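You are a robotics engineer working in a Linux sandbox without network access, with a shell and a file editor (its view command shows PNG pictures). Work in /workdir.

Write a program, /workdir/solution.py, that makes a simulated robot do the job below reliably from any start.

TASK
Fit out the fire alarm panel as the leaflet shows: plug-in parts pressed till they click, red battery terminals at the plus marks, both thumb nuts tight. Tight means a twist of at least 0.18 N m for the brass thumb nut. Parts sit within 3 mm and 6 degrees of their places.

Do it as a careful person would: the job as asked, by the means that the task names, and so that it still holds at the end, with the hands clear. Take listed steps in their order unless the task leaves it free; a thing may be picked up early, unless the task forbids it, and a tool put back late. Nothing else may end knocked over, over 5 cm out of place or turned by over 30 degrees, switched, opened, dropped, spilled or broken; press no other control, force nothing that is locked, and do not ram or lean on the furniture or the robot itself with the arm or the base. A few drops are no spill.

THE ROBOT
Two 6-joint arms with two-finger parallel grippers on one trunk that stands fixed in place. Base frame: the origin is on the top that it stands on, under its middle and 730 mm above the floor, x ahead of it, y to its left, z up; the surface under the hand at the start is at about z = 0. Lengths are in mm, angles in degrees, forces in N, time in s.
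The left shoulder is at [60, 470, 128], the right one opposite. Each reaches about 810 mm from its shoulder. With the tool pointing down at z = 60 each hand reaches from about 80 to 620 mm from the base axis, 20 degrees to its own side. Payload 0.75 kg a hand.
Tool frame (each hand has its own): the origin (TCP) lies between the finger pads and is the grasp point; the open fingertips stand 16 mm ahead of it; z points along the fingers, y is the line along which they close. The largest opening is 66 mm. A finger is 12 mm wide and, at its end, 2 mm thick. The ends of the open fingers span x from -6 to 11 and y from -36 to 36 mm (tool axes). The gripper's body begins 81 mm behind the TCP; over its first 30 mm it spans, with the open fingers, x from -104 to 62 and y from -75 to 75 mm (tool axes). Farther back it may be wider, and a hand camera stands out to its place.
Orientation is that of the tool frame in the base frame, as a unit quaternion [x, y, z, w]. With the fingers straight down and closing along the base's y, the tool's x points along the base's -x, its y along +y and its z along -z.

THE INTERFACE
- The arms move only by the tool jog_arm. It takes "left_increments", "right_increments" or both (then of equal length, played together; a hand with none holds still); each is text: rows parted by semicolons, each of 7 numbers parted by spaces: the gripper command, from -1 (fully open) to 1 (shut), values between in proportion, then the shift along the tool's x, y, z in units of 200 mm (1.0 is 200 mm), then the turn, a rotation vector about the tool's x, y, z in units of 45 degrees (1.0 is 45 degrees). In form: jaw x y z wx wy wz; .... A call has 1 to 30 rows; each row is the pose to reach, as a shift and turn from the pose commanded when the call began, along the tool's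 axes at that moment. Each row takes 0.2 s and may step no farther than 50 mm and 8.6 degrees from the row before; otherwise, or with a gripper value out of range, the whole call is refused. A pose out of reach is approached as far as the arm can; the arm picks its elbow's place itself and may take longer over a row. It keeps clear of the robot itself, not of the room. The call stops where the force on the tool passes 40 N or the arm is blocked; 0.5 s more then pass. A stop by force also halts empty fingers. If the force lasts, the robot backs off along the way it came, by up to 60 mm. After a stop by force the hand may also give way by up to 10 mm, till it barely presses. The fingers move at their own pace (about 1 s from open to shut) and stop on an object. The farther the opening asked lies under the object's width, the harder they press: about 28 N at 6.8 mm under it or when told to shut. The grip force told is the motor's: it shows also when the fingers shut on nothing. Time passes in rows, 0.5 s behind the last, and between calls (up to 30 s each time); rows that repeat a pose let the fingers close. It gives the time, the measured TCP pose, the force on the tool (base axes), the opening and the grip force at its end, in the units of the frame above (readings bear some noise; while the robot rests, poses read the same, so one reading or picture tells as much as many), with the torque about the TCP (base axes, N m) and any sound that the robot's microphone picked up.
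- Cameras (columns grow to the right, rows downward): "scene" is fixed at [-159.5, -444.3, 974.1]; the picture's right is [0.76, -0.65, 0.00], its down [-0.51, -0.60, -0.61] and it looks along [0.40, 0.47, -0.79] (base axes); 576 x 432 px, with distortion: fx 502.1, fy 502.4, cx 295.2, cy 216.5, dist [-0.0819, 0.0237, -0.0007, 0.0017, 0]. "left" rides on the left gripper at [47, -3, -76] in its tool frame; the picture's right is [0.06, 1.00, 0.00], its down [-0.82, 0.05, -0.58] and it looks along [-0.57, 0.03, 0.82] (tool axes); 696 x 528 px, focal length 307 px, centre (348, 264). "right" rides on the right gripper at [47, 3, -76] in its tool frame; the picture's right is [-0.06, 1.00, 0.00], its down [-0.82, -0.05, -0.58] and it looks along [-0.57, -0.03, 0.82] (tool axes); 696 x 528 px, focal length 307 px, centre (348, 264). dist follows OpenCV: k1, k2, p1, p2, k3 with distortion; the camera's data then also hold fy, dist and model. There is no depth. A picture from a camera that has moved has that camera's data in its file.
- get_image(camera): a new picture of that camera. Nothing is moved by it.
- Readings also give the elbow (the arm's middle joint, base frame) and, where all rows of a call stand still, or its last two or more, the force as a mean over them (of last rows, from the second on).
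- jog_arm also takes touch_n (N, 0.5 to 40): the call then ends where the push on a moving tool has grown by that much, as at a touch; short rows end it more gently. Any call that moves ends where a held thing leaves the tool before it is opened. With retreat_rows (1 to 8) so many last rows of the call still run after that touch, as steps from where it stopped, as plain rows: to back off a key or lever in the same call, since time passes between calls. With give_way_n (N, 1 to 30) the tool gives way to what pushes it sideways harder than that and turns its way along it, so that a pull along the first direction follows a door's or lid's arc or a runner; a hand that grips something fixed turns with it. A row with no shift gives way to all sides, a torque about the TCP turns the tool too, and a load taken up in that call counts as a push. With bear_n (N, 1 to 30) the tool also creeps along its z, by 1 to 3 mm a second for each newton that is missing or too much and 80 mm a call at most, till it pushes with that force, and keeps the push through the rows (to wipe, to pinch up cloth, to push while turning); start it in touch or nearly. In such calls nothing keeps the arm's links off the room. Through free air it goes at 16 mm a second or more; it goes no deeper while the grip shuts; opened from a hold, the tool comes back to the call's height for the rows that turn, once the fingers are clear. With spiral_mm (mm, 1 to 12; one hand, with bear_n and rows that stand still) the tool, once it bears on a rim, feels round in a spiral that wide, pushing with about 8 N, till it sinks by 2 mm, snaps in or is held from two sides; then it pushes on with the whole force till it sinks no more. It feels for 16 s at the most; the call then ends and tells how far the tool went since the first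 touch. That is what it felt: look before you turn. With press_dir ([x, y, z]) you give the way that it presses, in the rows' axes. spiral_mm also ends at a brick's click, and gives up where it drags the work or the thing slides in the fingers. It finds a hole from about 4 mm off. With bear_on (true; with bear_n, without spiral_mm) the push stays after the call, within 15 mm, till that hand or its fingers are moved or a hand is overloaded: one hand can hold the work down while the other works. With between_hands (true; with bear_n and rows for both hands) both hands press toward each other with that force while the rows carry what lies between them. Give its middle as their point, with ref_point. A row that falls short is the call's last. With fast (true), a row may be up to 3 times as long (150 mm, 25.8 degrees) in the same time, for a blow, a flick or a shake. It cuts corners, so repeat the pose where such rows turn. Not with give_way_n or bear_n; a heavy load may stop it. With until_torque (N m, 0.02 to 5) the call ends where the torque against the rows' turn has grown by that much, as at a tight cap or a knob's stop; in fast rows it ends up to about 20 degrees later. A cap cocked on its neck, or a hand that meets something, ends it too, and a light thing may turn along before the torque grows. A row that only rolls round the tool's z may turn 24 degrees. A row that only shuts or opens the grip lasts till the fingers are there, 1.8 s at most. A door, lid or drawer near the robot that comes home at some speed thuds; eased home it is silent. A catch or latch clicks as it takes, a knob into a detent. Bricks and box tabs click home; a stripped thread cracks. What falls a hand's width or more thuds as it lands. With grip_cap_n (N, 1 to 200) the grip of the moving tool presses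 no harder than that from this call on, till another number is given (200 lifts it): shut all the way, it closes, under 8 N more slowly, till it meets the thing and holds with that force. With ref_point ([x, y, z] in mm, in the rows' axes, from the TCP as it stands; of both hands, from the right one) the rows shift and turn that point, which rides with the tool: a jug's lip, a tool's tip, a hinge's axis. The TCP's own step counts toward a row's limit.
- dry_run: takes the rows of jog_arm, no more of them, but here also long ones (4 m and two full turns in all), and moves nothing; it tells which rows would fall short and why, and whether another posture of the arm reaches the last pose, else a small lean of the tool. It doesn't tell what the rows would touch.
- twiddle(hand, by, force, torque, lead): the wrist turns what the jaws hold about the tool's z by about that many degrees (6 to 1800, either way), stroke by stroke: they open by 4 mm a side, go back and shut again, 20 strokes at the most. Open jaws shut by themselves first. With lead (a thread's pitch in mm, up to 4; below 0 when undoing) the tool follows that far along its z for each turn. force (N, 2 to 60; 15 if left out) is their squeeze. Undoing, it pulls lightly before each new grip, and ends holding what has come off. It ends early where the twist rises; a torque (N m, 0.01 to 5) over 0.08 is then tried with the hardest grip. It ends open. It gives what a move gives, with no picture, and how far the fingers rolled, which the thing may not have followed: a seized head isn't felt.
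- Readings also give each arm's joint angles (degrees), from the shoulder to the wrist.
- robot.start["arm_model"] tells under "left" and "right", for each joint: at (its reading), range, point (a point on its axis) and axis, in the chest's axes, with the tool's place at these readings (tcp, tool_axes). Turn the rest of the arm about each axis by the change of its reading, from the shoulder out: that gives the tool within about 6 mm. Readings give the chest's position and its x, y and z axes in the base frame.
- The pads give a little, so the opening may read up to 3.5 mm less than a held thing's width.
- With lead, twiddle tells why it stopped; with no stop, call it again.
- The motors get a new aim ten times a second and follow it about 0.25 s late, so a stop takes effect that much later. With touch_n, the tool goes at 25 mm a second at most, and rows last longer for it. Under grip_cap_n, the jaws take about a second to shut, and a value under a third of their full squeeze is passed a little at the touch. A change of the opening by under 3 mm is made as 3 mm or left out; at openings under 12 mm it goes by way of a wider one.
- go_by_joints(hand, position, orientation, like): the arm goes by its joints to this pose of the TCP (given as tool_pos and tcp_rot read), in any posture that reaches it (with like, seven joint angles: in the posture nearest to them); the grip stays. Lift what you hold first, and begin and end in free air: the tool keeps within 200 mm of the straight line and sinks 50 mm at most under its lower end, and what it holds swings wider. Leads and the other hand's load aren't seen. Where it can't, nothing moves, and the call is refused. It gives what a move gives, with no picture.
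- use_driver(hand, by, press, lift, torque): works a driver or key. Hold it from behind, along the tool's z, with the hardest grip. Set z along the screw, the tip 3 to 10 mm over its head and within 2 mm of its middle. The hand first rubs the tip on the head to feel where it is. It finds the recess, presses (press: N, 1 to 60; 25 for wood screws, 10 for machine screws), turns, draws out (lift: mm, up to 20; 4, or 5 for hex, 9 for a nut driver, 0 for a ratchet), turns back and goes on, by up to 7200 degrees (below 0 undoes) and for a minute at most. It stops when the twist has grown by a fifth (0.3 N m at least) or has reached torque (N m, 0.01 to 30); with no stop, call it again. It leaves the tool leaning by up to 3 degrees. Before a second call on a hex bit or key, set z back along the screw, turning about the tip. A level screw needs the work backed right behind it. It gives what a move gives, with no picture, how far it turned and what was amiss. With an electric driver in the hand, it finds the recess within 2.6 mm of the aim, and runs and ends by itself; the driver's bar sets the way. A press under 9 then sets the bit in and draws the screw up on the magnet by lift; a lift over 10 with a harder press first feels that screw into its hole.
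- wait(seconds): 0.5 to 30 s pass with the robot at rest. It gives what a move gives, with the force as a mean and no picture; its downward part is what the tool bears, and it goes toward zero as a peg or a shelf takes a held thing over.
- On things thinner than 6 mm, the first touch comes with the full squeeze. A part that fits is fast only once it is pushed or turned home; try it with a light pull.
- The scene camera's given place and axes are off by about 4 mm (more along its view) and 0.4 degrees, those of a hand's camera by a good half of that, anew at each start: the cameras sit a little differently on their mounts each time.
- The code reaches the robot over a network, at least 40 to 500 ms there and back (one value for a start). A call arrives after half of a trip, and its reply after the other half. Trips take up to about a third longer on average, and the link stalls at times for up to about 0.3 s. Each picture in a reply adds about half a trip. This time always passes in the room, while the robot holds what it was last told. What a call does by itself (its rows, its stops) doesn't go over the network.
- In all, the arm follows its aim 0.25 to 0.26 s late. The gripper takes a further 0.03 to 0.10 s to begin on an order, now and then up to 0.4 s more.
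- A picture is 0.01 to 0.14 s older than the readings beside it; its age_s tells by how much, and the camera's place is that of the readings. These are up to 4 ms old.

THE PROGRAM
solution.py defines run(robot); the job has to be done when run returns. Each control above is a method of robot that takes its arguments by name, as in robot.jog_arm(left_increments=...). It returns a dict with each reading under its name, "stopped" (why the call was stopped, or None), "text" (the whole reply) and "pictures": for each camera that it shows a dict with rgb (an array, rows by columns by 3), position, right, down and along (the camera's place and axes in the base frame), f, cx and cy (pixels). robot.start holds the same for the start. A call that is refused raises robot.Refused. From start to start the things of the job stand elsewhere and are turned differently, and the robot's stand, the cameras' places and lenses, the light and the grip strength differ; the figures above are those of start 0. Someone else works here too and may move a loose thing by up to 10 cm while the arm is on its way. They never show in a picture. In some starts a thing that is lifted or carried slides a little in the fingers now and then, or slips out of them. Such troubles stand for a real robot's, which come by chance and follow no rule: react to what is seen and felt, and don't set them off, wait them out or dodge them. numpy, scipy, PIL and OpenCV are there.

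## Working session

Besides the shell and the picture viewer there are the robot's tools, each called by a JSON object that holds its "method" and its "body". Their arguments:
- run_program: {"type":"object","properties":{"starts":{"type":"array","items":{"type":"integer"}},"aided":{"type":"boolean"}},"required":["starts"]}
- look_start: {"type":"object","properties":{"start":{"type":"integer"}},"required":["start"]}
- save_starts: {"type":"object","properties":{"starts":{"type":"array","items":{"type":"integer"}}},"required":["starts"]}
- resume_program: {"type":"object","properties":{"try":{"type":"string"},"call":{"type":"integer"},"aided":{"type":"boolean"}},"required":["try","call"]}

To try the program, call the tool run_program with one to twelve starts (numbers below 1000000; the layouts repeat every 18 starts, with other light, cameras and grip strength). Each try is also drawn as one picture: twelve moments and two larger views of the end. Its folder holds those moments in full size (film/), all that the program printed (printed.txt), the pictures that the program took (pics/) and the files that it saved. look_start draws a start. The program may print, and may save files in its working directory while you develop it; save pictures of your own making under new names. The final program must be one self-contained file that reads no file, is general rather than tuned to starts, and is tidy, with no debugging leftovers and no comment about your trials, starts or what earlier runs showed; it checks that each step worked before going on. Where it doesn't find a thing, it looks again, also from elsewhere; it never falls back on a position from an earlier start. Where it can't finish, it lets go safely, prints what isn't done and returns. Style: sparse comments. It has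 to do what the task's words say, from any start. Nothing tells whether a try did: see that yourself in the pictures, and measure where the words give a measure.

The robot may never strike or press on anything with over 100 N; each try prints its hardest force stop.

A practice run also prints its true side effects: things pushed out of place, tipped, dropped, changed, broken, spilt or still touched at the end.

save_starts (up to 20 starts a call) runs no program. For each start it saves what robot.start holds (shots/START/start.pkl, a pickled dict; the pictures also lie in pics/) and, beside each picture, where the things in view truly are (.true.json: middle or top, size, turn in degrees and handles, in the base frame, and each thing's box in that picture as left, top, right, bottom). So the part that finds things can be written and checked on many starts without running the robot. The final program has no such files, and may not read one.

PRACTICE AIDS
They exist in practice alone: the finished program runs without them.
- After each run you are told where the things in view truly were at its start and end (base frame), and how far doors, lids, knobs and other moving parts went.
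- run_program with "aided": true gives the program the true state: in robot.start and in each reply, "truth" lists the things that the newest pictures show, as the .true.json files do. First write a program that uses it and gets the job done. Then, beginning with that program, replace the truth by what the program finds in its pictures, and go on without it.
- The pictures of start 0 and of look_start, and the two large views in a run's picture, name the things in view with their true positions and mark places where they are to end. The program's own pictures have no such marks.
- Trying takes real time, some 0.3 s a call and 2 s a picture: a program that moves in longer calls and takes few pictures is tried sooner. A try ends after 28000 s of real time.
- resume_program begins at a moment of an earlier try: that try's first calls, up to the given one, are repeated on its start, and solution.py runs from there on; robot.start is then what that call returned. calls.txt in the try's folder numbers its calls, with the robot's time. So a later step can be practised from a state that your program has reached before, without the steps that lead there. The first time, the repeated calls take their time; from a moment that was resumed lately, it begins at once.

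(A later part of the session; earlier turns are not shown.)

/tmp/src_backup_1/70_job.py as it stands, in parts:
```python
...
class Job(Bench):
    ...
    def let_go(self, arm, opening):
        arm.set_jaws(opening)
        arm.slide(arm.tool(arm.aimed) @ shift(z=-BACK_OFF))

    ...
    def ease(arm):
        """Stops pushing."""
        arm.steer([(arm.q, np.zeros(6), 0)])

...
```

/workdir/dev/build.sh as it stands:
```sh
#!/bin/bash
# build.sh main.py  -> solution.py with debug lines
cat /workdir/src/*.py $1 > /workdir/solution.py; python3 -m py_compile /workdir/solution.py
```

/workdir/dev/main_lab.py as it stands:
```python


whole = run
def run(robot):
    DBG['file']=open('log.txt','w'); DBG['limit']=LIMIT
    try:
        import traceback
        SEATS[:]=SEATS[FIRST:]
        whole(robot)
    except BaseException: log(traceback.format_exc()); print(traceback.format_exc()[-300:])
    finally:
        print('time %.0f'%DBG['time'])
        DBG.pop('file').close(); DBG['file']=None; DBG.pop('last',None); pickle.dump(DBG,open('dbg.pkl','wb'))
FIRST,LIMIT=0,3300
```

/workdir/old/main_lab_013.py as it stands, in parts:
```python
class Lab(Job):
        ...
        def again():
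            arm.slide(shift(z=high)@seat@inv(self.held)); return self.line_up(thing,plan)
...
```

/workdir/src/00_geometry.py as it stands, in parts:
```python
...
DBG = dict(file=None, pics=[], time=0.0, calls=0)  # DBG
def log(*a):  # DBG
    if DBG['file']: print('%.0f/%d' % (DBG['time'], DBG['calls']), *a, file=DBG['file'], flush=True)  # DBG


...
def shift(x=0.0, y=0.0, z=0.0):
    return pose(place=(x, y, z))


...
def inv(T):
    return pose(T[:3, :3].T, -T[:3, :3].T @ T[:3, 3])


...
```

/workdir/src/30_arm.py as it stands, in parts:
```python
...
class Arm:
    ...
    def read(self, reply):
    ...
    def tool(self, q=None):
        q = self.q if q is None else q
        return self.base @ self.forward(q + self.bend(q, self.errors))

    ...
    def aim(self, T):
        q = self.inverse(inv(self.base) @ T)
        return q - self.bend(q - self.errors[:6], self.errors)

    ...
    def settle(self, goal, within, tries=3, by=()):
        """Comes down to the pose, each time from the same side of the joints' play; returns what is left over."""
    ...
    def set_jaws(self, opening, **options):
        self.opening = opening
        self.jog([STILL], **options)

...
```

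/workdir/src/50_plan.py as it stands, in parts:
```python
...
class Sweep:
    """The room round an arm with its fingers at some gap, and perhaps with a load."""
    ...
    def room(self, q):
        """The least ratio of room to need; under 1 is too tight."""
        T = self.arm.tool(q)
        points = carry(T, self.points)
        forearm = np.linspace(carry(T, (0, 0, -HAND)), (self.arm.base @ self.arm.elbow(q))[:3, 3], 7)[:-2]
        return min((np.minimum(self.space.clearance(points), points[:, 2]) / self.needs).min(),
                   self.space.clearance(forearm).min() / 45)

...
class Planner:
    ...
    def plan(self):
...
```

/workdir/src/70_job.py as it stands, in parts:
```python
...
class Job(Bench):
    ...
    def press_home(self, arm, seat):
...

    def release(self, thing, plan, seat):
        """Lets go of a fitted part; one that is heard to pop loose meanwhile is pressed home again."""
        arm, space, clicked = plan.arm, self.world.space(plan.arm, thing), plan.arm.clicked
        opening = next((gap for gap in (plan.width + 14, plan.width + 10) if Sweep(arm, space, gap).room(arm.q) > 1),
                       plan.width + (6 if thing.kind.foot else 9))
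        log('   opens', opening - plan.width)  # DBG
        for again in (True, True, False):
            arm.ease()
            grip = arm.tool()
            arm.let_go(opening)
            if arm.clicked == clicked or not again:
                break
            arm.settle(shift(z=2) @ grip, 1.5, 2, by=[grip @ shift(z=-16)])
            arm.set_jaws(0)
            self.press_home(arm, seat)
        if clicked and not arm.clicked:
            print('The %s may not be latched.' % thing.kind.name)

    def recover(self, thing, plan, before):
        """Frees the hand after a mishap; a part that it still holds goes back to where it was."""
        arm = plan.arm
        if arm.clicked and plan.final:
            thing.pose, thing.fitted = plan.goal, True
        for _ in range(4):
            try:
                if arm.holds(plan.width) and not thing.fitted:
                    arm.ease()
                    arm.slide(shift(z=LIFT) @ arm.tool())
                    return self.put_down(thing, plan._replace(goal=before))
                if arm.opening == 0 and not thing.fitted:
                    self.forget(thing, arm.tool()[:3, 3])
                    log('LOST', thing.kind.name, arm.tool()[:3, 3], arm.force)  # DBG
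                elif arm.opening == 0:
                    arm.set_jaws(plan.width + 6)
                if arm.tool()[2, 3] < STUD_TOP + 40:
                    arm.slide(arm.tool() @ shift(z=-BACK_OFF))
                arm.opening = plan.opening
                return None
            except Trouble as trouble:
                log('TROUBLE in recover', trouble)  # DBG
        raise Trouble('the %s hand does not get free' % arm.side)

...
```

```bash
cd /workdir; python3 - <<'E'
t=open('src/70_job.py').read()
a=t.index('    def release(self'); b=t.index('    def recover(self')
t=t[:a]+'''    def release(self, thing, plan, seat):
        """Lets go of a fitted part; one that is heard to pop loose meanwhile is pressed home again."""
        arm, grip, latched = plan.arm, plan.arm.tool(), plan.arm.clicked
        space, q = self.world.space(arm, thing), arm.aim(shift(z=1) @ plan.goal @ inv(self.held))
        opening = next((gap for gap in (plan.width + 14, plan.width + 10) if Sweep(arm, space, gap).room(q) > 1),
                       plan.width + (6 if thing.kind.foot else 9))
        log('   opens', opening - plan.width)  # DBG
        for attempt in range(3):
            if attempt:
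                arm.settle(shift(z=2) @ grip, 1.5, 2, by=[grip @ shift(z=-16)])
                arm.set_jaws(0)
                self.press_home(arm, seat)
            arm.ease()
            arm.let_go(opening)
            if arm.clicked or not latched:
                return
        print('The %s may not be latched.' % thing.kind.name)

'''+t[b:]
open('src/70_job.py','w').write(t)
E
export OMP_NUM_THREADS=1 OPENBLAS_NUM_THREADS=1; dev/build.sh dev/main_lab.py; time python3 dev/t_smoke.py 9 v | grep -i "opens\|error\|trouble\|^[a-z]" | head -30
```

```text
50/25    opens 14.0
terminal plug 53.60000000000001 25
135/65    opens 14.0
buzzer 138.79999999999995 65
195/92    opens 14.0
fuse cover 198.5999999999999 92
227/110    opens 14.0
battery 230.3999999999999 110
253/127    opens 14.0
clamp bar 256.5999999999999 127
thumb nut 341.9999999999999 177
thumb nut 449.7999999999999 237
Thumb nut tightened with 0.30 N m.
Thumb nut tightened with 0.30 N m.
Thumb nut tightened with 0.30 N m.
real	1m5.968s
user	1m5.826s
sys	0m0.106s
```

```bash
cd /workdir; cp solution.py old/solution_018.py; rm -rf old/src_018; cp -r src old/src_018; df -h /workdir | tail -1; du -sh runs
```

```text
/dev/vda        252G  4.6G   77G   6% /
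3.1G	runs
```

{"method": "run_program", "body": {"starts": [1830,1831,1832,1833,1834,1835,1836,1837,1838,1839,1840,1841]}}

```text
start 1830: the program ran to its end; ended at 1840 s after 876 calls; force stops 0; side effects: none; picture: runs/018_start1830/film.png
truly, at the start (base frame, mm): standby battery middle [272.0, -230.0, 29.0], turned -135.0 degrees; standby battery middle [442.0, -232.0, 29.0], turned -45.0 degrees; red clamp bar middle [559.0, -315.0, 5.0], turned 31.0 degrees; red zone module middle [186.0, 282.0, 9.0], turned -50.0 degrees; green terminal plug middle [216.0, 134.0, 8.0], turned -35.0 degrees; yellow zone module middle [424.0, 255.0, 9.0], turned -66.0 degrees; green terminal plug middle [263.0, 37.0, 8.0], turned 80.0 degrees; green zone module middle [562.0, 254.0, 9.0], turned -144.0 degrees; green terminal plug middle [182.0, 80.0, 8.0], turned -33.0 degrees; blue zone module middle [512.0, 331.0, 9.0], turned 25.0 degrees; green terminal plug middle [175.0, -66.0, 8.0], turned -177.0 degrees; purple fuse middle [430.0, 352.0, 6.0], turned 135.0 degrees; orange fuse middle [162.0, -13.0, 6.0], turned 41.0 degrees; brown fuse middle [162.0, 388.0, 6.0], turned 66.0 degrees; white relay middle [282.0, 344.0, 11.0], turned 144.0 degrees; white relay middle [266.0, 213.0, 11.0], turned 126.0 degrees
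truly, at the end (base frame, mm): standby battery middle [389.0, -125.0, 32.0], turned -90.0 degrees; standby battery middle [391.0, -79.0, 33.0], turned -90.0 degrees; red clamp bar middle [390.0, -101.0, 61.0], turned 90.0 degrees; red zone module middle [445.0, 132.0, 30.0], turned 90.0 degrees; green terminal plug middle [388.0, 52.0, 21.0], turned 90.0 degrees; yellow zone module middle [445.0, 92.0, 30.0], turned 90.0 degrees; green terminal plug middle [388.0, 12.0, 21.0], turned 90.0 degrees; green zone module middle [445.0, 52.0, 30.0], turned 90.0 degrees; green terminal plug middle [388.0, 92.0, 21.0], turned -90.0 degrees; blue zone module middle [445.0, 12.0, 30.0], turned 90.0 degrees; green terminal plug middle [388.0, 132.0, 21.0], turned -90.0 degrees; purple fuse middle [332.0, 130.0, 26.0], turned -90.0 degrees; orange fuse middle [332.0, 102.0, 26.0], turned 90.0 degrees; brown fuse middle [332.0, 74.0, 26.0], turned 90.0 degrees; white relay middle [332.0, 28.0, 28.0], turned 90.0 degrees; white relay middle [332.0, -13.0, 28.0], turned 90.0 degrees
Trying again because the hand does not get to the brown fuse.
Trying again because the hand does not get to the brown fuse.
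Trying again because the buzzer is not where it was.
Trying again because the blue zone module is not where it was.
Trying again because the green zone module is not where it was.
Thumb nut tightened with 0.27 N m.
Thumb nut tightened with 0.29 N m.
Thumb nut tightened with 0.28 N m.
The panel is fitted out.
time 1840

start 1831: the program ran to its end; ended at 1832 s after 837 calls; force stops 0; side effects: none; picture: runs/018_start1831/film.png
truly, at the start (base frame, mm): standby battery middle [397.0, -138.0, 29.0], turned 0.0 degrees; standby battery middle [333.0, -249.0, 29.0], turned 95.0 degrees; red clamp bar middle [181.0, -116.0, 5.0], turned 2.0 degrees; red zone module middle [499.0, 400.0, 9.0], turned 131.0 degrees; green terminal plug middle [296.0, 327.0, 8.0], turned 88.0 degrees; yellow zone module middle [445.0, 510.0, 9.0], turned 114.0 degrees; green terminal plug middle [190.0, 160.0, 8.0], turned -139.0 degrees; green zone module middle [449.0, 315.0, 9.0], turned -107.0 degrees; green terminal plug middle [173.0, 4.0, 8.0], turned -107.0 degrees; blue zone module middle [280.0, 469.0, 9.0], turned 119.0 degrees; green terminal plug middle [143.0, 46.0, 8.0], turned 161.0 degrees; purple fuse middle [219.0, 354.0, 6.0], turned 130.0 degrees; orange fuse middle [343.0, 287.0, 6.0], turned 101.0 degrees; brown fuse middle [592.0, 394.0, 6.0], turned -118.0 degrees; white relay middle [70.0, 218.0, 11.0], turned -155.0 degrees; white relay middle [349.0, 435.0, 11.0], turned 53.0 degrees
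truly, at the end (base frame, mm): standby battery middle [391.0, 21.0, 33.0], turned -90.0 degrees; standby battery middle [391.0, -24.0, 32.0], turned -90.0 degrees; red clamp bar middle [389.0, -3.0, 61.0], turned 90.0 degrees; red zone module middle [445.0, 232.0, 30.0], turned 90.0 degrees; green terminal plug middle [388.0, 152.0, 21.0], turned -90.0 degrees; yellow zone module middle [445.0, 192.0, 30.0], turned -89.0 degrees; green terminal plug middle [388.0, 112.0, 21.0], turned -89.0 degrees; green zone module middle [445.0, 152.0, 30.0], turned 90.0 degrees; green terminal plug middle [388.0, 232.0, 21.0], turned -90.0 degrees; blue zone module middle [445.0, 112.0, 30.0], turned -90.0 degrees; green terminal plug middle [388.0, 192.0, 21.0], turned -90.0 degrees; purple fuse middle [332.0, 230.0, 26.0], turned 91.0 degrees; orange fuse middle [332.0, 202.0, 26.0], turned 91.0 degrees; brown fuse middle [332.0, 174.0, 26.0], turned -89.0 degrees; white relay middle [332.0, 87.0, 28.0], turned 90.0 degrees; white relay middle [332.0, 128.0, 28.0], turned 90.0 degrees
Thumb nut tightened with 0.27 N m.
Thumb nut tightened with 0.27 N m.
Thumb nut tightened with 0.35 N m.
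The panel is fitted out.
time 1832

start 1832: the program ran to its end; ended at 1732 s after 685 calls; force stops 0; side effects: none; picture: runs/018_start1832/film.png
truly, at the start (base frame, mm): standby battery middle [473.0, -205.0, 29.0], turned -40.0 degrees; standby battery middle [491.0, -342.0, 29.0], turned -120.0 degrees; red clamp bar middle [316.0, -273.0, 5.0], turned -57.0 degrees; red zone module middle [385.0, 251.0, 9.0], turned -94.0 degrees; green terminal plug middle [128.0, 238.0, 8.0], turned -22.0 degrees; yellow zone module middle [337.0, 328.0, 9.0], turned 105.0 degrees; green terminal plug middle [243.0, 97.0, 8.0], turned 24.0 degrees; green zone module middle [566.0, 414.0, 9.0], turned -43.0 degrees; green terminal plug middle [108.0, -11.0, 8.0], turned -87.0 degrees; blue zone module middle [490.0, 224.0, 9.0], turned -77.0 degrees; green terminal plug middle [173.0, 50.0, 8.0], turned 24.0 degrees; purple fuse middle [290.0, 429.0, 6.0], turned 173.0 degrees; orange fuse middle [147.0, 110.0, 6.0], turned 1.0 degrees; brown fuse middle [250.0, 147.0, 6.0], turned -83.0 degrees; white relay middle [81.0, 331.0, 11.0], turned 99.0 degrees; white relay middle [569.0, 265.0, 11.0], turned -4.0 degrees
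truly, at the end (base frame, mm): standby battery middle [389.0, -80.0, 33.0], turned -90.0 degrees; standby battery middle [472.0, -280.0, 49.0], turned 169.0 degrees; red clamp bar middle [316.0, -273.0, 5.0], turned -57.0 degrees; red zone module middle [445.0, 132.0, 30.0], turned 90.0 degrees; green terminal plug middle [388.0, 132.0, 21.0], turned -90.0 degrees; yellow zone module middle [445.0, 92.0, 30.0], turned 90.0 degrees; green terminal plug middle [388.0, 12.0, 21.0], turned -90.0 degrees; green zone module middle [445.0, 52.0, 30.0], turned -90.0 degrees; green terminal plug middle [388.0, 92.0, 21.0], turned -90.0 degrees; blue zone module middle [445.0, 12.0, 30.0], turned -90.0 degrees; green terminal plug middle [388.0, 52.0, 21.0], turned -90.0 degrees; purple fuse middle [332.0, 130.0, 26.0], turned -90.0 degrees; orange fuse middle [332.0, 102.0, 26.0], turned 91.0 degrees; brown fuse middle [332.0, 74.0, 26.0], turned -89.0 degrees; white relay middle [332.0, 28.0, 28.0], turned 91.0 degrees; white relay middle [332.0, -13.0, 28.0], turned 91.0 degrees
Trying again because the blue zone module is not where it was.
Trying again because the blue zone module is not where it was.
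Trying again because the right arm was stopped in row 7 (right hand): the held thing left the tool; the commanded pose is now the measured one.
Trying again because the battery is not where it was.
Trying again because the battery is not where it was.
Trying again because the battery is not where it was.
Trying again because the battery is not where it was.
Trying again because the battery is not where it was.
Trying again because the battery is not where it was.
Trying again because the battery is not where it was.
Trying again because the battery does not get down to the table.
Stopped because the right hand does not get free. Not done: fit the battery; fit the clamp bar; fit the thumb nut; fit the thumb nut; tighten the thumb nuts.
time 1732

start 1833: the program ran to its end; ended at 1737 s after 818 calls; force stops 0; side effects: none; picture: runs/018_start1833/film.png
truly, at the start (base frame, mm): standby battery middle [381.0, -242.0, 29.0], turned -102.0 degrees; standby battery middle [479.0, -362.0, 29.0], turned -64.0 degrees; red zone module middle [364.0, 440.0, 9.0], turned 60.0 degrees; green terminal plug middle [353.0, 214.0, 8.0], turned 113.0 degrees; yellow zone module middle [160.0, 259.0, 9.0], turned 169.0 degrees; green terminal plug middle [242.0, 162.0, 8.0], turned -22.0 degrees; green zone module middle [286.0, 282.0, 9.0], turned 141.0 degrees; green terminal plug middle [248.0, 67.0, 8.0], turned 174.0 degrees; blue zone module middle [150.0, 181.0, 9.0], turned 159.0 degrees; green terminal plug middle [236.0, -95.0, 8.0], turned 127.0 degrees; purple fuse middle [489.0, 364.0, 6.0], turned 142.0 degrees; orange fuse middle [137.0, -29.0, 6.0], turned 17.0 degrees; brown fuse middle [410.0, 318.0, 6.0], turned 54.0 degrees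; white relay middle [162.0, 68.0, 11.0], turned 40.0 degrees; white relay middle [501.0, 292.0, 11.0], turned 0.0 degrees; black buzzer middle [107.0, 88.0, 11.0], turned -122.0 degrees
truly, at the end (base frame, mm): standby battery middle [391.0, -79.0, 33.0], turned -90.0 degrees; standby battery middle [391.0, -124.0, 32.0], turned -90.0 degrees; red clamp bar middle [391.0, -103.0, 61.0], turned 90.0 degrees; red zone module middle [445.0, 132.0, 30.0], turned -90.0 degrees; green terminal plug middle [388.0, 52.0, 21.0], turned -90.0 degrees; yellow zone module middle [445.0, 92.0, 30.0], turned -91.0 degrees; green terminal plug middle [388.0, 92.0, 21.0], turned -90.0 degrees; green zone module middle [445.0, 52.0, 30.0], turned -90.0 degrees; green terminal plug middle [388.0, 12.0, 21.0], turned 90.0 degrees; blue zone module middle [445.0, 12.0, 30.0], turned 90.0 degrees; green terminal plug middle [388.0, 132.0, 21.0], turned 90.0 degrees; purple fuse middle [332.0, 130.0, 26.0], turned 90.0 degrees; orange fuse middle [332.0, 102.0, 26.0], turned 91.0 degrees; brown fuse middle [332.0, 74.0, 26.0], turned 90.0 degrees; white relay middle [332.0, -13.0, 28.0], turned -90.0 degrees; white relay middle [332.0, 28.0, 28.0], turned 90.0 degrees
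Thumb nut tightened with 0.28 N m.
Thumb nut tightened with 0.32 N m.
Thumb nut tightened with 0.28 N m.
The panel is fitted out.
time 1737

start 1834: the program ran to its end; ended at 1710 s after 805 calls; force stops 0; side effects: none; picture: runs/018_start1834/film.png
truly, at the start (base frame, mm): standby battery middle [292.0, -258.0, 29.0], turned -76.0 degrees; standby battery middle [272.0, -410.0, 29.0], turned -91.0 degrees; red clamp bar middle [474.0, -249.0, 5.0], turned -166.0 degrees; red zone module middle [246.0, 295.0, 9.0], turned -150.0 degrees; green terminal plug middle [177.0, 133.0, 8.0], turned 111.0 degrees; yellow zone module middle [228.0, 222.0, 9.0], turned 109.0 degrees; green terminal plug middle [92.0, 165.0, 8.0], turned -18.0 degrees; green zone module middle [388.0, 194.0, 9.0], turned -3.0 degrees; green terminal plug middle [119.0, 93.0, 8.0], turned -128.0 degrees; blue zone module middle [361.0, 436.0, 9.0], turned 46.0 degrees; green terminal plug middle [177.0, -47.0, 8.0], turned -104.0 degrees; purple fuse middle [486.0, 283.0, 6.0], turned 134.0 degrees; orange fuse middle [181.0, 292.0, 6.0], turned -143.0 degrees; brown fuse middle [420.0, 257.0, 6.0], turned 25.0 degrees; white relay middle [315.0, 271.0, 11.0], turned 95.0 degrees; white relay middle [130.0, 263.0, 11.0], turned 102.0 degrees
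truly, at the end (base frame, mm): standby battery middle [340.0, -79.0, 33.0], turned -90.0 degrees; standby battery middle [341.0, -125.0, 32.0], turned -90.0 degrees; red clamp bar middle [340.0, -102.0, 61.0], turned -90.0 degrees; red zone module middle [395.0, 132.0, 30.0], turned -90.0 degrees; green terminal plug middle [338.0, 52.0, 21.0], turned -90.0 degrees; yellow zone module middle [395.0, 92.0, 30.0], turned 90.0 degrees; green terminal plug middle [338.0, 132.0, 21.0], turned -90.0 degrees; green zone module middle [395.0, 52.0, 30.0], turned 90.0 degrees; green terminal plug middle [338.0, 92.0, 21.0], turned -90.0 degrees; blue zone module middle [395.0, 12.0, 30.0], turned -90.0 degrees; green terminal plug middle [338.0, 12.0, 21.0], turned -90.0 degrees; purple fuse middle [282.0, 130.0, 26.0], turned 90.0 degrees; orange fuse middle [282.0, 102.0, 26.0], turned -90.0 degrees; brown fuse middle [282.0, 74.0, 26.0], turned 90.0 degrees; white relay middle [282.0, -13.0, 28.0], turned 90.0 degrees; white relay middle [282.0, 28.0, 28.0], turned 90.0 degrees
Thumb nut tightened with 0.28 N m.
Thumb nut tightened with 0.33 N m.
Thumb nut tightened with 0.28 N m.
The panel is fitted out.
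time 1710

start 1835: the program ran to its end; ended at 1749 s after 788 calls; force stops 1, the hardest at 57 N; side effects: none; picture: runs/018_start1835/film.png
truly, at the start (base frame, mm): standby battery middle [373.0, -223.0, 29.0], turned -93.0 degrees; standby battery middle [475.0, -295.0, 29.0], turned 153.0 degrees; red clamp bar middle [354.0, -347.0, 5.0], turned -39.0 degrees; red zone module middle [255.0, 276.0, 9.0], turned 152.0 degrees; green terminal plug middle [168.0, 145.0, 8.0], turned 149.0 degrees; yellow zone module middle [281.0, 418.0, 9.0], turned 98.0 degrees; green terminal plug middle [190.0, 33.0, 8.0], turned -103.0 degrees; green zone module middle [145.0, 358.0, 9.0], turned 95.0 degrees; green terminal plug middle [125.0, -20.0, 8.0], turned 180.0 degrees; blue zone module middle [331.0, 338.0, 9.0], turned 24.0 degrees; green terminal plug middle [191.0, -120.0, 8.0], turned 76.0 degrees; purple fuse middle [195.0, 93.0, 6.0], turned 36.0 degrees; orange fuse middle [360.0, 259.0, 6.0], turned -79.0 degrees; brown fuse middle [412.0, 373.0, 6.0], turned 159.0 degrees; white relay middle [98.0, 125.0, 11.0], turned 109.0 degrees; white relay middle [135.0, 269.0, 11.0], turned 92.0 degrees
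truly, at the end (base frame, mm): standby battery middle [340.0, -79.0, 33.0], turned -90.0 degrees; standby battery middle [340.0, -126.0, 32.0], turned -90.0 degrees; red clamp bar middle [340.0, -103.0, 61.0], turned 90.0 degrees; red zone module middle [395.0, 132.0, 30.0], turned -90.0 degrees; green terminal plug middle [338.0, 52.0, 21.0], turned 90.0 degrees; yellow zone module middle [395.0, 92.0, 30.0], turned -90.0 degrees; green terminal plug middle [338.0, 12.0, 21.0], turned 90.0 degrees; green zone module middle [395.0, 52.0, 30.0], turned 90.0 degrees; green terminal plug middle [338.0, 92.0, 21.0], turned -90.0 degrees; blue zone module middle [395.0, 12.0, 30.0], turned 90.0 degrees; green terminal plug middle [338.0, 132.0, 21.0], turned -89.0 degrees; purple fuse middle [282.0, 130.0, 26.0], turned 91.0 degrees; orange fuse middle [282.0, 102.0, 26.0], turned 91.0 degrees; brown fuse middle [282.0, 74.0, 26.0], turned 90.0 degrees; white relay middle [282.0, -13.0, 28.0], turned 90.0 degrees; white relay middle [282.0, 28.0, 28.0], turned 90.0 degrees
Thumb nut tightened with 0.26 N m.
Thumb nut tightened with 0.37 N m.
Thumb nut tightened with 0.29 N m.
The panel is fitted out.
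time 1749

start 1836: the program ran to its end; ended at 1676 s after 789 calls; force stops 1, the hardest at 55 N; side effects: none; picture: runs/018_start1836/film.png
truly, at the start (base frame, mm): standby battery middle [426.0, -213.0, 29.0], turned -86.0 degrees; standby battery middle [438.0, -320.0, 29.0], turned 113.0 degrees; red clamp bar middle [335.0, -273.0, 5.0], turned -78.0 degrees; red zone module middle [250.0, 251.0, 9.0], turned -86.0 degrees; green terminal plug middle [123.0, 151.0, 8.0], turned -147.0 degrees; yellow zone module middle [202.0, 421.0, 9.0], turned 10.0 degrees; green terminal plug middle [225.0, 95.0, 8.0], turned 14.0 degrees; green zone module middle [424.0, 292.0, 9.0], turned 109.0 degrees; green terminal plug middle [182.0, 168.0, 8.0], turned 94.0 degrees; blue zone module middle [361.0, 490.0, 9.0], turned 147.0 degrees; green terminal plug middle [201.0, 49.0, 8.0], turned -13.0 degrees; purple fuse middle [553.0, 421.0, 6.0], turned 35.0 degrees; orange fuse middle [492.0, 272.0, 6.0], turned -148.0 degrees; brown fuse middle [333.0, 308.0, 6.0], turned 118.0 degrees; white relay middle [288.0, 320.0, 11.0], turned 90.0 degrees; white relay middle [582.0, 315.0, 11.0], turned -14.0 degrees
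truly, at the end (base frame, mm): standby battery middle [391.0, -29.0, 33.0], turned -90.0 degrees; standby battery middle [389.0, -76.0, 32.0], turned -90.0 degrees; red clamp bar middle [390.0, -52.0, 61.0], turned -90.0 degrees; red zone module middle [445.0, 182.0, 30.0], turned -90.0 degrees; green terminal plug middle [388.0, 182.0, 21.0], turned -90.0 degrees; yellow zone module middle [445.0, 142.0, 30.0], turned -90.0 degrees; green terminal plug middle [388.0, 62.0, 21.0], turned -90.0 degrees; green zone module middle [445.0, 102.0, 30.0], turned 90.0 degrees; green terminal plug middle [388.0, 102.0, 21.0], turned 90.0 degrees; blue zone module middle [445.0, 62.0, 30.0], turned -90.0 degrees; green terminal plug middle [388.0, 142.0, 21.0], turned -90.0 degrees; purple fuse middle [332.0, 180.0, 26.0], turned -90.0 degrees; orange fuse middle [332.0, 152.0, 26.0], turned 91.0 degrees; brown fuse middle [332.0, 124.0, 26.0], turned 91.0 degrees; white relay middle [332.0, 37.0, 28.0], turned 90.0 degrees; white relay middle [332.0, 78.0, 28.0], turned 90.0 degrees
Trying again because the terminal plug is not where it was.
Trying again because the left arm was stopped in row 1 (left hand): the held thing left the tool; the commanded pose is now the measured one.
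Thumb nut tightened with 0.27 N m.
Thumb nut tightened with 0.29 N m.
Thumb nut tightened with 0.27 N m.
The panel is fitted out.
time 1676

start 1837: the program ran to its end; ended at 1955 s after 925 calls; force stops 0; side effects: none; picture: runs/018_start1837/film.png
truly, at the start (base frame, mm): standby battery middle [441.0, -256.0, 29.0], turned 136.0 degrees; standby battery middle [270.0, -269.0, 29.0], turned 30.0 degrees; red clamp bar middle [355.0, -316.0, 5.0], turned 99.0 degrees; red zone module middle [506.0, 342.0, 9.0], turned 133.0 degrees; green terminal plug middle [258.0, 201.0, 8.0], turned -83.0 degrees; yellow zone module middle [438.0, 247.0, 9.0], turned -121.0 degrees; green terminal plug middle [251.0, 75.0, 8.0], turned -121.0 degrees; green terminal plug middle [160.0, 11.0, 8.0], turned -175.0 degrees; blue zone module middle [186.0, 181.0, 9.0], turned -57.0 degrees; green terminal plug middle [209.0, -56.0, 8.0], turned 30.0 degrees; purple fuse middle [122.0, 262.0, 6.0], turned 135.0 degrees; orange fuse middle [275.0, 334.0, 6.0], turned 114.0 degrees; brown fuse middle [259.0, 397.0, 6.0], turned 9.0 degrees; white relay middle [533.0, 270.0, 11.0], turned 35.0 degrees; white relay middle [322.0, 227.0, 11.0], turned -36.0 degrees; black buzzer middle [487.0, 182.0, 11.0], turned -36.0 degrees
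truly, at the end (base frame, mm): standby battery middle [390.0, -80.0, 33.0], turned -90.0 degrees; standby battery middle [390.0, -125.0, 32.0], turned -90.0 degrees; red clamp bar middle [391.0, -102.0, 61.0], turned 90.0 degrees; red zone module middle [445.0, 132.0, 30.0], turned 90.0 degrees; green terminal plug middle [388.0, 52.0, 21.0], turned -90.0 degrees; yellow zone module middle [445.0, 92.0, 30.0], turned 90.0 degrees; green terminal plug middle [388.0, 12.0, 21.0], turned 90.0 degrees; green zone module middle [445.0, 52.0, 30.0], turned 89.0 degrees; green terminal plug middle [388.0, 132.0, 21.0], turned 90.0 degrees; blue zone module middle [439.0, 7.0, 25.0], turned 83.0 degrees; green terminal plug middle [388.0, 92.0, 21.0], turned 90.0 degrees; purple fuse middle [332.0, 130.0, 26.0], turned 90.0 degrees; orange fuse middle [332.0, 102.0, 26.0], turned 90.0 degrees; brown fuse middle [332.0, 74.0, 26.0], turned -90.0 degrees; white relay middle [332.0, 28.0, 28.0], turned 90.0 degrees; white relay middle [332.0, -13.0, 28.0], turned 90.0 degrees
Trying again because the green zone module does not go into its place.
Trying again because the green zone module does not go into its place.
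Trying again because the red zone module is not where it was.
Thumb nut tightened with 0.28 N m.
Thumb nut tightened with 0.31 N m.
Thumb nut tightened with 0.29 N m.
The panel is fitted out.
time 1954

start 1838: the program ran to its end; ended at 1753 s after 772 calls; force stops 0; side effects: none; picture: runs/018_start1838/film.png
truly, at the start (base frame, mm): standby battery middle [448.0, -240.0, 29.0], turned -176.0 degrees; standby battery middle [545.0, -307.0, 29.0], turned 49.0 degrees; red clamp bar middle [378.0, -338.0, 5.0], turned 85.0 degrees; red zone module middle [158.0, 26.0, 9.0], turned -82.0 degrees; green terminal plug middle [242.0, 144.0, 11.0], turned -105.0 degrees; yellow zone module middle [222.0, 207.0, 9.0], turned -112.0 degrees; green terminal plug middle [223.0, 50.0, 8.0], turned 140.0 degrees; green zone module middle [498.0, 363.0, 9.0], turned 0.0 degrees; green terminal plug middle [212.0, -35.0, 8.0], turned 175.0 degrees; blue zone module middle [240.0, 388.0, 9.0], turned -36.0 degrees; green terminal plug middle [230.0, -84.0, 8.0], turned 120.0 degrees; purple fuse middle [331.0, 259.0, 6.0], turned 69.0 degrees; orange fuse middle [416.0, 256.0, 6.0], turned -173.0 degrees; brown fuse middle [384.0, 363.0, 6.0], turned -105.0 degrees; white relay middle [480.0, 281.0, 11.0], turned 85.0 degrees; white relay middle [183.0, 311.0, 11.0], turned 94.0 degrees
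truly, at the end (base frame, mm): standby battery middle [389.0, -81.0, 33.0], turned -90.0 degrees; standby battery middle [389.0, -125.0, 32.0], turned -90.0 degrees; red clamp bar middle [390.0, -103.0, 61.0], turned 89.0 degrees; red zone module middle [445.0, 132.0, 30.0], turned 90.0 degrees; green terminal plug middle [388.0, 52.0, 21.0], turned -90.0 degrees; yellow zone module middle [445.0, 92.0, 30.0], turned -89.0 degrees; green terminal plug middle [388.0, 12.0, 21.0], turned 90.0 degrees; green zone module middle [445.0, 52.0, 30.0], turned 90.0 degrees; green terminal plug middle [388.0, 92.0, 21.0], turned 90.0 degrees; blue zone module middle [445.0, 12.0, 30.0], turned 90.0 degrees; green terminal plug middle [388.0, 132.0, 21.0], turned 90.0 degrees; purple fuse middle [332.0, 130.0, 26.0], turned 91.0 degrees; orange fuse middle [332.0, 102.0, 26.0], turned -90.0 degrees; brown fuse middle [332.0, 74.0, 26.0], turned 91.0 degrees; white relay middle [332.0, -13.0, 28.0], turned 90.0 degrees; white relay middle [332.0, 28.0, 28.0], turned 90.0 degrees
Thumb nut tightened with 0.28 N m.
Thumb nut tightened with 0.34 N m.
Thumb nut tightened with 0.28 N m.
The panel is fitted out.
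time 1753

start 1839: the program ran to its end; ended at 1621 s after 805 calls; force stops 1, the hardest at 54 N; side effects: none; picture: runs/018_start1839/film.png
truly, at the start (base frame, mm): standby battery middle [406.0, -231.0, 29.0], turned -134.0 degrees; standby battery middle [537.0, -284.0, 29.0], turned -154.0 degrees; red clamp bar middle [214.0, -263.0, 5.0], turned -86.0 degrees; red zone module middle [399.0, 232.0, 9.0], turned -146.0 degrees; green terminal plug middle [129.0, 191.0, 8.0], turned -15.0 degrees; yellow zone module middle [484.0, 274.0, 9.0], turned -149.0 degrees; green terminal plug middle [219.0, 29.0, 8.0], turned 145.0 degrees; green zone module middle [397.0, 449.0, 9.0], turned 161.0 degrees; green terminal plug middle [263.0, 31.0, 8.0], turned -146.0 degrees; blue zone module middle [211.0, 232.0, 9.0], turned -65.0 degrees; green terminal plug middle [203.0, -79.0, 8.0], turned -95.0 degrees; purple fuse middle [574.0, 344.0, 6.0], turned 37.0 degrees; orange fuse middle [462.0, 347.0, 6.0], turned 132.0 degrees; brown fuse middle [296.0, 363.0, 6.0], turned -61.0 degrees; white relay middle [318.0, 293.0, 11.0], turned -165.0 degrees; white relay middle [204.0, 315.0, 11.0], turned -84.0 degrees
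truly, at the end (base frame, mm): standby battery middle [391.0, -79.0, 33.0], turned -90.0 degrees; standby battery middle [391.0, -124.0, 32.0], turned -90.0 degrees; red clamp bar middle [390.0, -103.0, 61.0], turned -90.0 degrees; red zone module middle [445.0, 132.0, 30.0], turned 90.0 degrees; green terminal plug middle [388.0, 132.0, 21.0], turned -90.0 degrees; yellow zone module middle [445.0, 92.0, 30.0], turned 90.0 degrees; green terminal plug middle [388.0, 12.0, 21.0], turned -90.0 degrees; green zone module middle [445.0, 52.0, 30.0], turned -90.0 degrees; green terminal plug middle [388.0, 52.0, 21.0], turned -90.0 degrees; blue zone module middle [445.0, 12.0, 30.0], turned -90.0 degrees; green terminal plug middle [388.0, 92.0, 21.0], turned -90.0 degrees; purple fuse middle [332.0, 130.0, 26.0], turned 90.0 degrees; orange fuse middle [332.0, 102.0, 26.0], turned 90.0 degrees; brown fuse middle [332.0, 74.0, 26.0], turned -90.0 degrees; white relay middle [332.0, -13.0, 28.0], turned -90.0 degrees; white relay middle [332.0, 28.0, 28.0], turned -91.0 degrees
Trying again because the thumb nut is not where it was.
Thumb nut tightened with 0.27 N m.
Thumb nut tightened with 0.36 N m.
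Thumb nut tightened with 0.28 N m.
The panel is fitted out.
time 1621

start 1840: the program ran to its end; ended at 2204 s after 943 calls; force stops 0; side effects: none; picture: runs/018_start1840/film.png
truly, at the start (base frame, mm): standby battery middle [418.0, -212.0, 29.0], turned -60.0 degrees; standby battery middle [405.0, -281.0, 29.0], turned -84.0 degrees; red clamp bar middle [321.0, -277.0, 5.0], turned -89.0 degrees; red zone module middle [330.0, 350.0, 9.0], turned -140.0 degrees; green terminal plug middle [129.0, 42.0, 8.0], turned 6.0 degrees; yellow zone module middle [213.0, 441.0, 9.0], turned 135.0 degrees; green terminal plug middle [79.0, 45.0, 8.0], turned 95.0 degrees; green zone module middle [230.0, 218.0, 9.0], turned 121.0 degrees; green terminal plug middle [233.0, 150.0, 8.0], turned -164.0 degrees; blue zone module middle [426.0, 339.0, 9.0], turned -3.0 degrees; green terminal plug middle [153.0, -32.0, 8.0], turned 3.0 degrees; purple fuse middle [329.0, 272.0, 6.0], turned -29.0 degrees; orange fuse middle [257.0, 316.0, 6.0], turned -127.0 degrees; brown fuse middle [490.0, 384.0, 6.0], turned 141.0 degrees; white relay middle [454.0, 249.0, 11.0], turned 111.0 degrees; white relay middle [250.0, -22.0, 11.0], turned -128.0 degrees
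truly, at the end (base frame, mm): standby battery middle [390.0, -79.0, 33.0], turned -90.0 degrees; standby battery middle [390.0, -124.0, 32.0], turned -90.0 degrees; red clamp bar middle [390.0, -102.0, 61.0], turned -91.0 degrees; red zone module middle [445.0, 132.0, 30.0], turned -90.0 degrees; green terminal plug middle [388.0, 92.0, 21.0], turned -90.0 degrees; yellow zone module middle [445.0, 92.0, 30.0], turned -90.0 degrees; green terminal plug middle [388.0, 132.0, 21.0], turned -90.0 degrees; green zone module middle [445.0, 52.0, 30.0], turned 90.0 degrees; green terminal plug middle [388.0, 12.0, 21.0], turned 90.0 degrees; blue zone module middle [445.0, 12.0, 30.0], turned 90.0 degrees; green terminal plug middle [388.0, 52.0, 21.0], turned -90.0 degrees; purple fuse middle [332.0, 130.0, 26.0], turned 90.0 degrees; orange fuse middle [332.0, 102.0, 26.0], turned -90.0 degrees; brown fuse middle [332.0, 74.0, 26.0], turned 90.0 degrees; white relay middle [332.0, 28.0, 28.0], turned 90.0 degrees; white relay middle [332.0, -13.0, 28.0], turned -90.0 degrees
Trying again because the brown fuse is not where it was.
Trying again because the brown fuse is not where it was.
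Trying again because the battery is not where it was.
Thumb nut tightened with 0.29 N m.
Thumb nut tightened with 0.31 N m.
Thumb nut tightened with 0.28 N m.
The panel is fitted out.
time 2204

start 1841: the program ran to its end; ended at 1916 s after 916 calls; force stops 0; side effects: none; picture: runs/018_start1841/film.png
truly, at the start (base frame, mm): standby battery middle [393.0, -219.0, 29.0], turned -88.0 degrees; standby battery middle [373.0, -315.0, 29.0], turned 141.0 degrees; red clamp bar middle [562.0, -330.0, 5.0], turned 8.0 degrees; red zone module middle [185.0, 348.0, 9.0], turned -83.0 degrees; green terminal plug middle [259.0, 132.0, 8.0], turned -9.0 degrees; yellow zone module middle [410.0, 258.0, 9.0], turned 172.0 degrees; green terminal plug middle [210.0, 104.0, 8.0], turned -8.0 degrees; green zone module middle [294.0, 255.0, 9.0], turned -93.0 degrees; green terminal plug middle [245.0, -122.0, 8.0], turned -14.0 degrees; blue zone module middle [98.0, 94.0, 9.0], turned 99.0 degrees; green terminal plug middle [173.0, -4.0, 8.0], turned 140.0 degrees; purple fuse middle [381.0, 384.0, 6.0], turned 37.0 degrees; orange fuse middle [103.0, 252.0, 6.0], turned 107.0 degrees; brown fuse middle [517.0, 258.0, 6.0], turned -146.0 degrees; white relay middle [457.0, 333.0, 11.0], turned -103.0 degrees; white relay middle [513.0, -75.0, 11.0], turned 98.0 degrees
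truly, at the end (base frame, mm): standby battery middle [390.0, -81.0, 33.0], turned -90.0 degrees; standby battery middle [389.0, -125.0, 32.0], turned -90.0 degrees; red clamp bar middle [391.0, -102.0, 61.0], turned 90.0 degrees; red zone module middle [445.0, 132.0, 30.0], turned -90.0 degrees; green terminal plug middle [388.0, 12.0, 21.0], turned 90.0 degrees; yellow zone module middle [445.0, 92.0, 30.0], turned 90.0 degrees; green terminal plug middle [388.0, 52.0, 21.0], turned -90.0 degrees; green zone module middle [445.0, 52.0, 30.0], turned -90.0 degrees; green terminal plug middle [388.0, 132.0, 21.0], turned -90.0 degrees; blue zone module middle [445.0, 12.0, 30.0], turned 90.0 degrees; green terminal plug middle [388.0, 92.0, 21.0], turned -90.0 degrees; purple fuse middle [332.0, 130.0, 26.0], turned 90.0 degrees; orange fuse middle [332.0, 102.0, 26.0], turned 90.0 degrees; brown fuse middle [332.0, 74.0, 26.0], turned 90.0 degrees; white relay middle [332.0, 28.0, 28.0], turned -89.0 degrees; white relay middle [332.0, -13.0, 28.0], turned -90.0 degrees
Trying again because the terminal plug sits badly in the fingers.
Trying again because the terminal plug is not where it was.
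Trying again because the brown fuse is not where it was.
Thumb nut tightened with 0.27 N m.
Thumb nut tightened with 0.34 N m.
Thumb nut tightened with 0.28 N m.
The panel is fitted out.
time 1916
```

```bash
cd /workdir; awk '/PLAN blue/{on=1} /PLAN yellow/{on=0} on' runs/018_start1837/log.txt | grep -v "settle\|way \|hover\|at grip\|gap " | sed 's/  */ /g' | cut -c1-170 | head -70
```

```text
856/406 PLAN blue zone module left cost 1.3 46.0 60.0 [-203.61 180.1 9. ] (0, 1, 0) -> [-183.91 176.63 9. ] False [ 68. 7. 124. -6. 50. 8.] [ 68. 7. 124. -6. 50. 55.]
870/414 in hand 73 0.94 [ 0.11 0.29 -0.82 -0.09 -0.72 -0.19] 0.99
874/416 put [-1.37 -1.36 -0.36 0.02 0.01 0.09] [ 0.5 -0.2 3.9]
878/419 PLAN blue zone module left cost 1.1 46.0 60.0 [-203.61 180.1 9. ] (0, 1, 0) -> [-203.61 180.1 0. ] False [ 92. 7. 138. -65. 47. -55.] [ 40. 21. 121. 43. 74. -144.
903/428 in hand 75 0.95 [0.35 0.17 0.48 0.42 0.06 0.11] 0.98
907/430 put [-0.74 -1.43 0.93 -0.04 0.09 0.11] [0.79 1.71 6.8 ]
910/433 PLAN blue zone module left cost 0.9 18.0 32.0 [-203.61 180.1 20. ] (0, 0, 1) -> [55. 12. 9.8] True [ 68. 1. 130. -8. 41. 7.] [ 54. 57. 33. -14. 86. 52.]
922/439 in hand 77 0.93 [-0.57 0.52 1.61 -0.39 -0.06 0.03] 0.93
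928/441 alike 78
928/441 panel 78 left 0.78 1057 1 doubt 0.8 tool [-2.73 0.72 0.52 -0.16 -0.29 0.48]
930/443 above [-0.24 -0.9 8.83 -0.06 -0.07 -0.09] [-1.81 1.79 0. ]
932/444 bears [ 1.79 -2.85 5.84 -0.67 -0.52 -0.08] [-2.21 1.68 2.7 ] 
939/445 TEXT ['the left tool went since the first touch: [-2.0, 2.2, -4.7]', 'stopped in row 3 (left hand): it sank and bears again, or is held from two sides; the comman
939/445 SPIRAL [-0.79 0.35 1.01 0.79 0.61 0.87] [ 2.53 -3.98 7.6 ] 
940/446 press 11 [-0.54 0.1 1.05 0.72 0.59 0.87] [0.6 0.3 7.3] 
942/447 press 15 [-0.42 0.41 1.17 0.58 0.36 0.83] [-0.51 0.7 11.6 ] 
943/448 press 19 [-0.7 0.74 0.92 0.59 0.36 0.78] [ 0.6 -0.6 16.7] 
944/449 TEXT ['heard: snap']
944/449 press 23 [-0.96 1.22 -0.03 0.8 0.49 0.74] [ 0.6 -0.1 25.3] SNAP
945/450 press 27 [-0.68 1.07 0.15 0.91 0.58 0.77] [-3.03 4.18 22. ] SNAP
945/450 opens 14.0
950/453 PLAN green zone module left cost 1.5 46.0 60.0 [-211.56 334.86 9. ] (0, 1, 0) -> [-170. 314. 0.] False [ 27. 9. 135. 15. 72. 19.] [ 80. 14. 133. -46. 77. 153.]
956/454 TEXT ['heard: pop']
974/461 in hand 80 0.99 [-0.31 0.11 0.37 0.28 0.23 -0.08] 0.99
978/463 put [-0.05 1.22 0.31 0.02 0.21 0. ] [-3.8 0.07 15.8 ]
982/466 PLAN green zone module left cost 0.3 18.0 32.0 [-170. 314. 20.] (0, 0, 1) -> [55. 52. 9.8] True [ 46. -9. 141. -6. 50. 3.] [49. 54. 39. -6. 89. 46.]
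995/472 in hand 82 0.97 [-0.64 0.3 0.75 -0.31 -0.4 -0.07] 0.97
1000/474 alike 83
1000/474 panel 83 left 0.68 1048 1 doubt 0.8 tool [-1.96 -0.09 0.43 -0.15 -0.26 0.33]
1003/476 above [ 1.23 -3.73 23.63 -1.77 -1.32 -0.14] [-1.31 0.99 30.2 ]
1005/477 bears [ 0.77 -0.11 23.97 -0.09 0.08 -0.3 ] [-2.02 2.78 5.6 ] 
1022/478 TEXT ['the left tool went since the first touch: [0.4, -1.5, -0.4]']
1022/478 SPIRAL [ 1.7 -1.84 23.74 0.48 0.5 -1.63] [-4.03 3.37 5. ] 
1022/478 AGAIN green zone module
1024/482 alike 84
1024/482 panel 84 left 0.68 1031 1 doubt 0.8 tool [-1.74 -0.09 0.27 -0.08 -0.15 0.31]
1027/484 above [ 2.84 -2.67 22.42 -1.01 -1.11 -0.07] [-8.88 9.63 32.5 ]
1029/485 bears [ 3.16 -0.51 22.7 1.06 0.69 -0.66] [0.19 1.3 9.4 ] 
1046/486 TEXT ['left hand out of reach, approached as far as the arm can: row 3 (row 3: the arm is stretched; short by 0.0 mm and 0.0 degrees)']
1046/486 ELBOW [ 48.81 65.12 13. -5.83 106.59 44.13] [ 48.81 60.29 22.62 -5.84 100.98 44.09]
1047/487 ELBOW now [ 48.81 61.79 19.87 -5.81 102.26 43.93] [ 3.84 -4.97 3.2 ]
1047/487 TEXT []
1047/487 SPIRAL [ 1.84 -0.76 19.49 1.53 1.03 -1.59] [ 3.84 -4.97 3.2 ] 
1047/487 AGAIN green zone module
1050/491 alike 85
1050/491 panel 85 left 0.68 1059 2 doubt 0.8 tool [-4.74 3.04 -5.93 0.8 0.55 0.35]
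1053/493 above [ 1.63 -0.93 15.57 -0.52 -0.54 -0.06] [-0.22 2.3 19.3 ]
1055/494 bears [ 0.99 0.34 15.7 0.27 0.26 -0.07] [-0.81 1.49 6.1 ] 
1072/495 TEXT ['the left tool went since the first touch: [0.9, -0.4, -0.3]']
1072/495 SPIRAL [ 3.6 -1.83 18.41 0.44 0.48 -1.59] [-0.59 -0.7 13.1 ] 
1072/495 AGAIN green zone module
1076/499 in hand 86 0.72 [ 0.44 0.11 -1.83 0.13 1.2 -0.32] 0.83
1076/499 panel 86 left 0.73 999 1 doubt 0.8 tool [-1.4 -0.06 0.81 -0.11 -0.24 0.39]
1079/501 above [ 4.25 -1.99 23.71 -1.2 -1.31 0.36] [-1.72 2.99 23.2 ]
1081/502 bears [ 1.4 2.46 24.12 0.57 0.28 0.3 ] [-0.33 3.8 6.9 ] 
1098/503 TEXT ['the left tool went since the first touch: [-1.1, 1.9, 0.0]']
1098/503 SPIRAL [ 0.1 4.52 24.11 1.68 1.27 -0.39] [-3.84 4.47 -0.3 ] 
1098/503 AGAIN green zone module
1101/506 TROUBLE the green zone module does not go into its place
1108/510 in hand 87 0.94 [ 0.8 -0.04 -2.19 0.35 1.7 -0.37] 0.94
1112/512 put [ 0.82 -0.64 0.39 -0.28 0.25 -0.06] [-2.42 2.58 12.9 ]
1116/515 PLAN green zone module left cost 0.8 46.0 60.0 [-170. 314. 20.] (0, 0, 1) -> [55. 52. 9.8] True [ 47. -10. 142. -6. 50. -86.] [ 49. 54. 38. -6. 89. -44.]
1128/522 in hand 89 0.91 [ 0.43 0.2 0.32 -0.02 -0.05 -0.07] 0.98
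1134/524 alike 90
1134/524 panel 90 left 0.74 1030 1 doubt 0.8 tool [-0.95 0.96 0.18 -0.27 0.1 0.3 ]
1137/526 above [ 0.07 -4.23 23.09 -1.09 -0.92 -0.39] [-6.54 5.05 24.7 ]
1139/527 bears [ 0.43 -2.8 23.36 0.14 0.03 -0.33] [ 0.41 -1.6 8.2 ] 
1144/528 TEXT ['the left tool went since the first touch: [2.7, -3.3, -0.3]']
1144/528 SPIRAL [ 4.29 -6.81 23.82 -0.02 -0.37 -0.32] [ 1.83 -3.19 12.9 ] 
1144/528 AGAIN green zone module
```

```bash
cd /workdir; for s in 1835 1836 1839; do echo == $s; grep -n "stopped in\|force" runs/018_start$s/log.txt | grep -v "torque\|sank\|left the tool" | sed 's/  */ /g' | cut -c1-260 | head -5; done; head -3 runs/018_start1835/calls.txt | cut -c1-200; grep -i "force\|stop" runs/018_start1835/calls.txt | head -5 | cut -c1-200
```

```text
== 1835
690:1631/722 stopped: stopped in row 9 (right hand): the force on the tool passed its limit at 57 N (the readings are from after the stop); the commanded pose is now the measured one
691:1631/722 TROUBLE the right arm was stopped in row 9 (right hand): the force on the tool passed its limit at 57 N (the readings are from after the stop); the commanded pose is now the measured one
== 1836
703:1550/716 stopped: stopped in row 8 (right hand): the force on the tool passed its limit at 55 N (the readings are from after the stop); the commanded pose is now the measured one
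704:1550/716 TROUBLE the right arm was stopped in row 8 (right hand): the force on the tool passed its limit at 55 N (the readings are from after the stop); the commanded pose is now the measured one
== 1839
713:1510/737 stopped: stopped in row 8 (right hand): the force on the tool passed its limit at 54 N (the readings are from after the stop); the commanded pose is now the measured one
714:1510/737 TROUBLE the right arm was stopped in row 8 (right hand): the force on the tool passed its limit at 54 N (the readings are from after the stop); the commanded pose is now the measured one
1 3.5 s jog_arm
2 5.4 s jog_arm
3 5.6 s get_image
```

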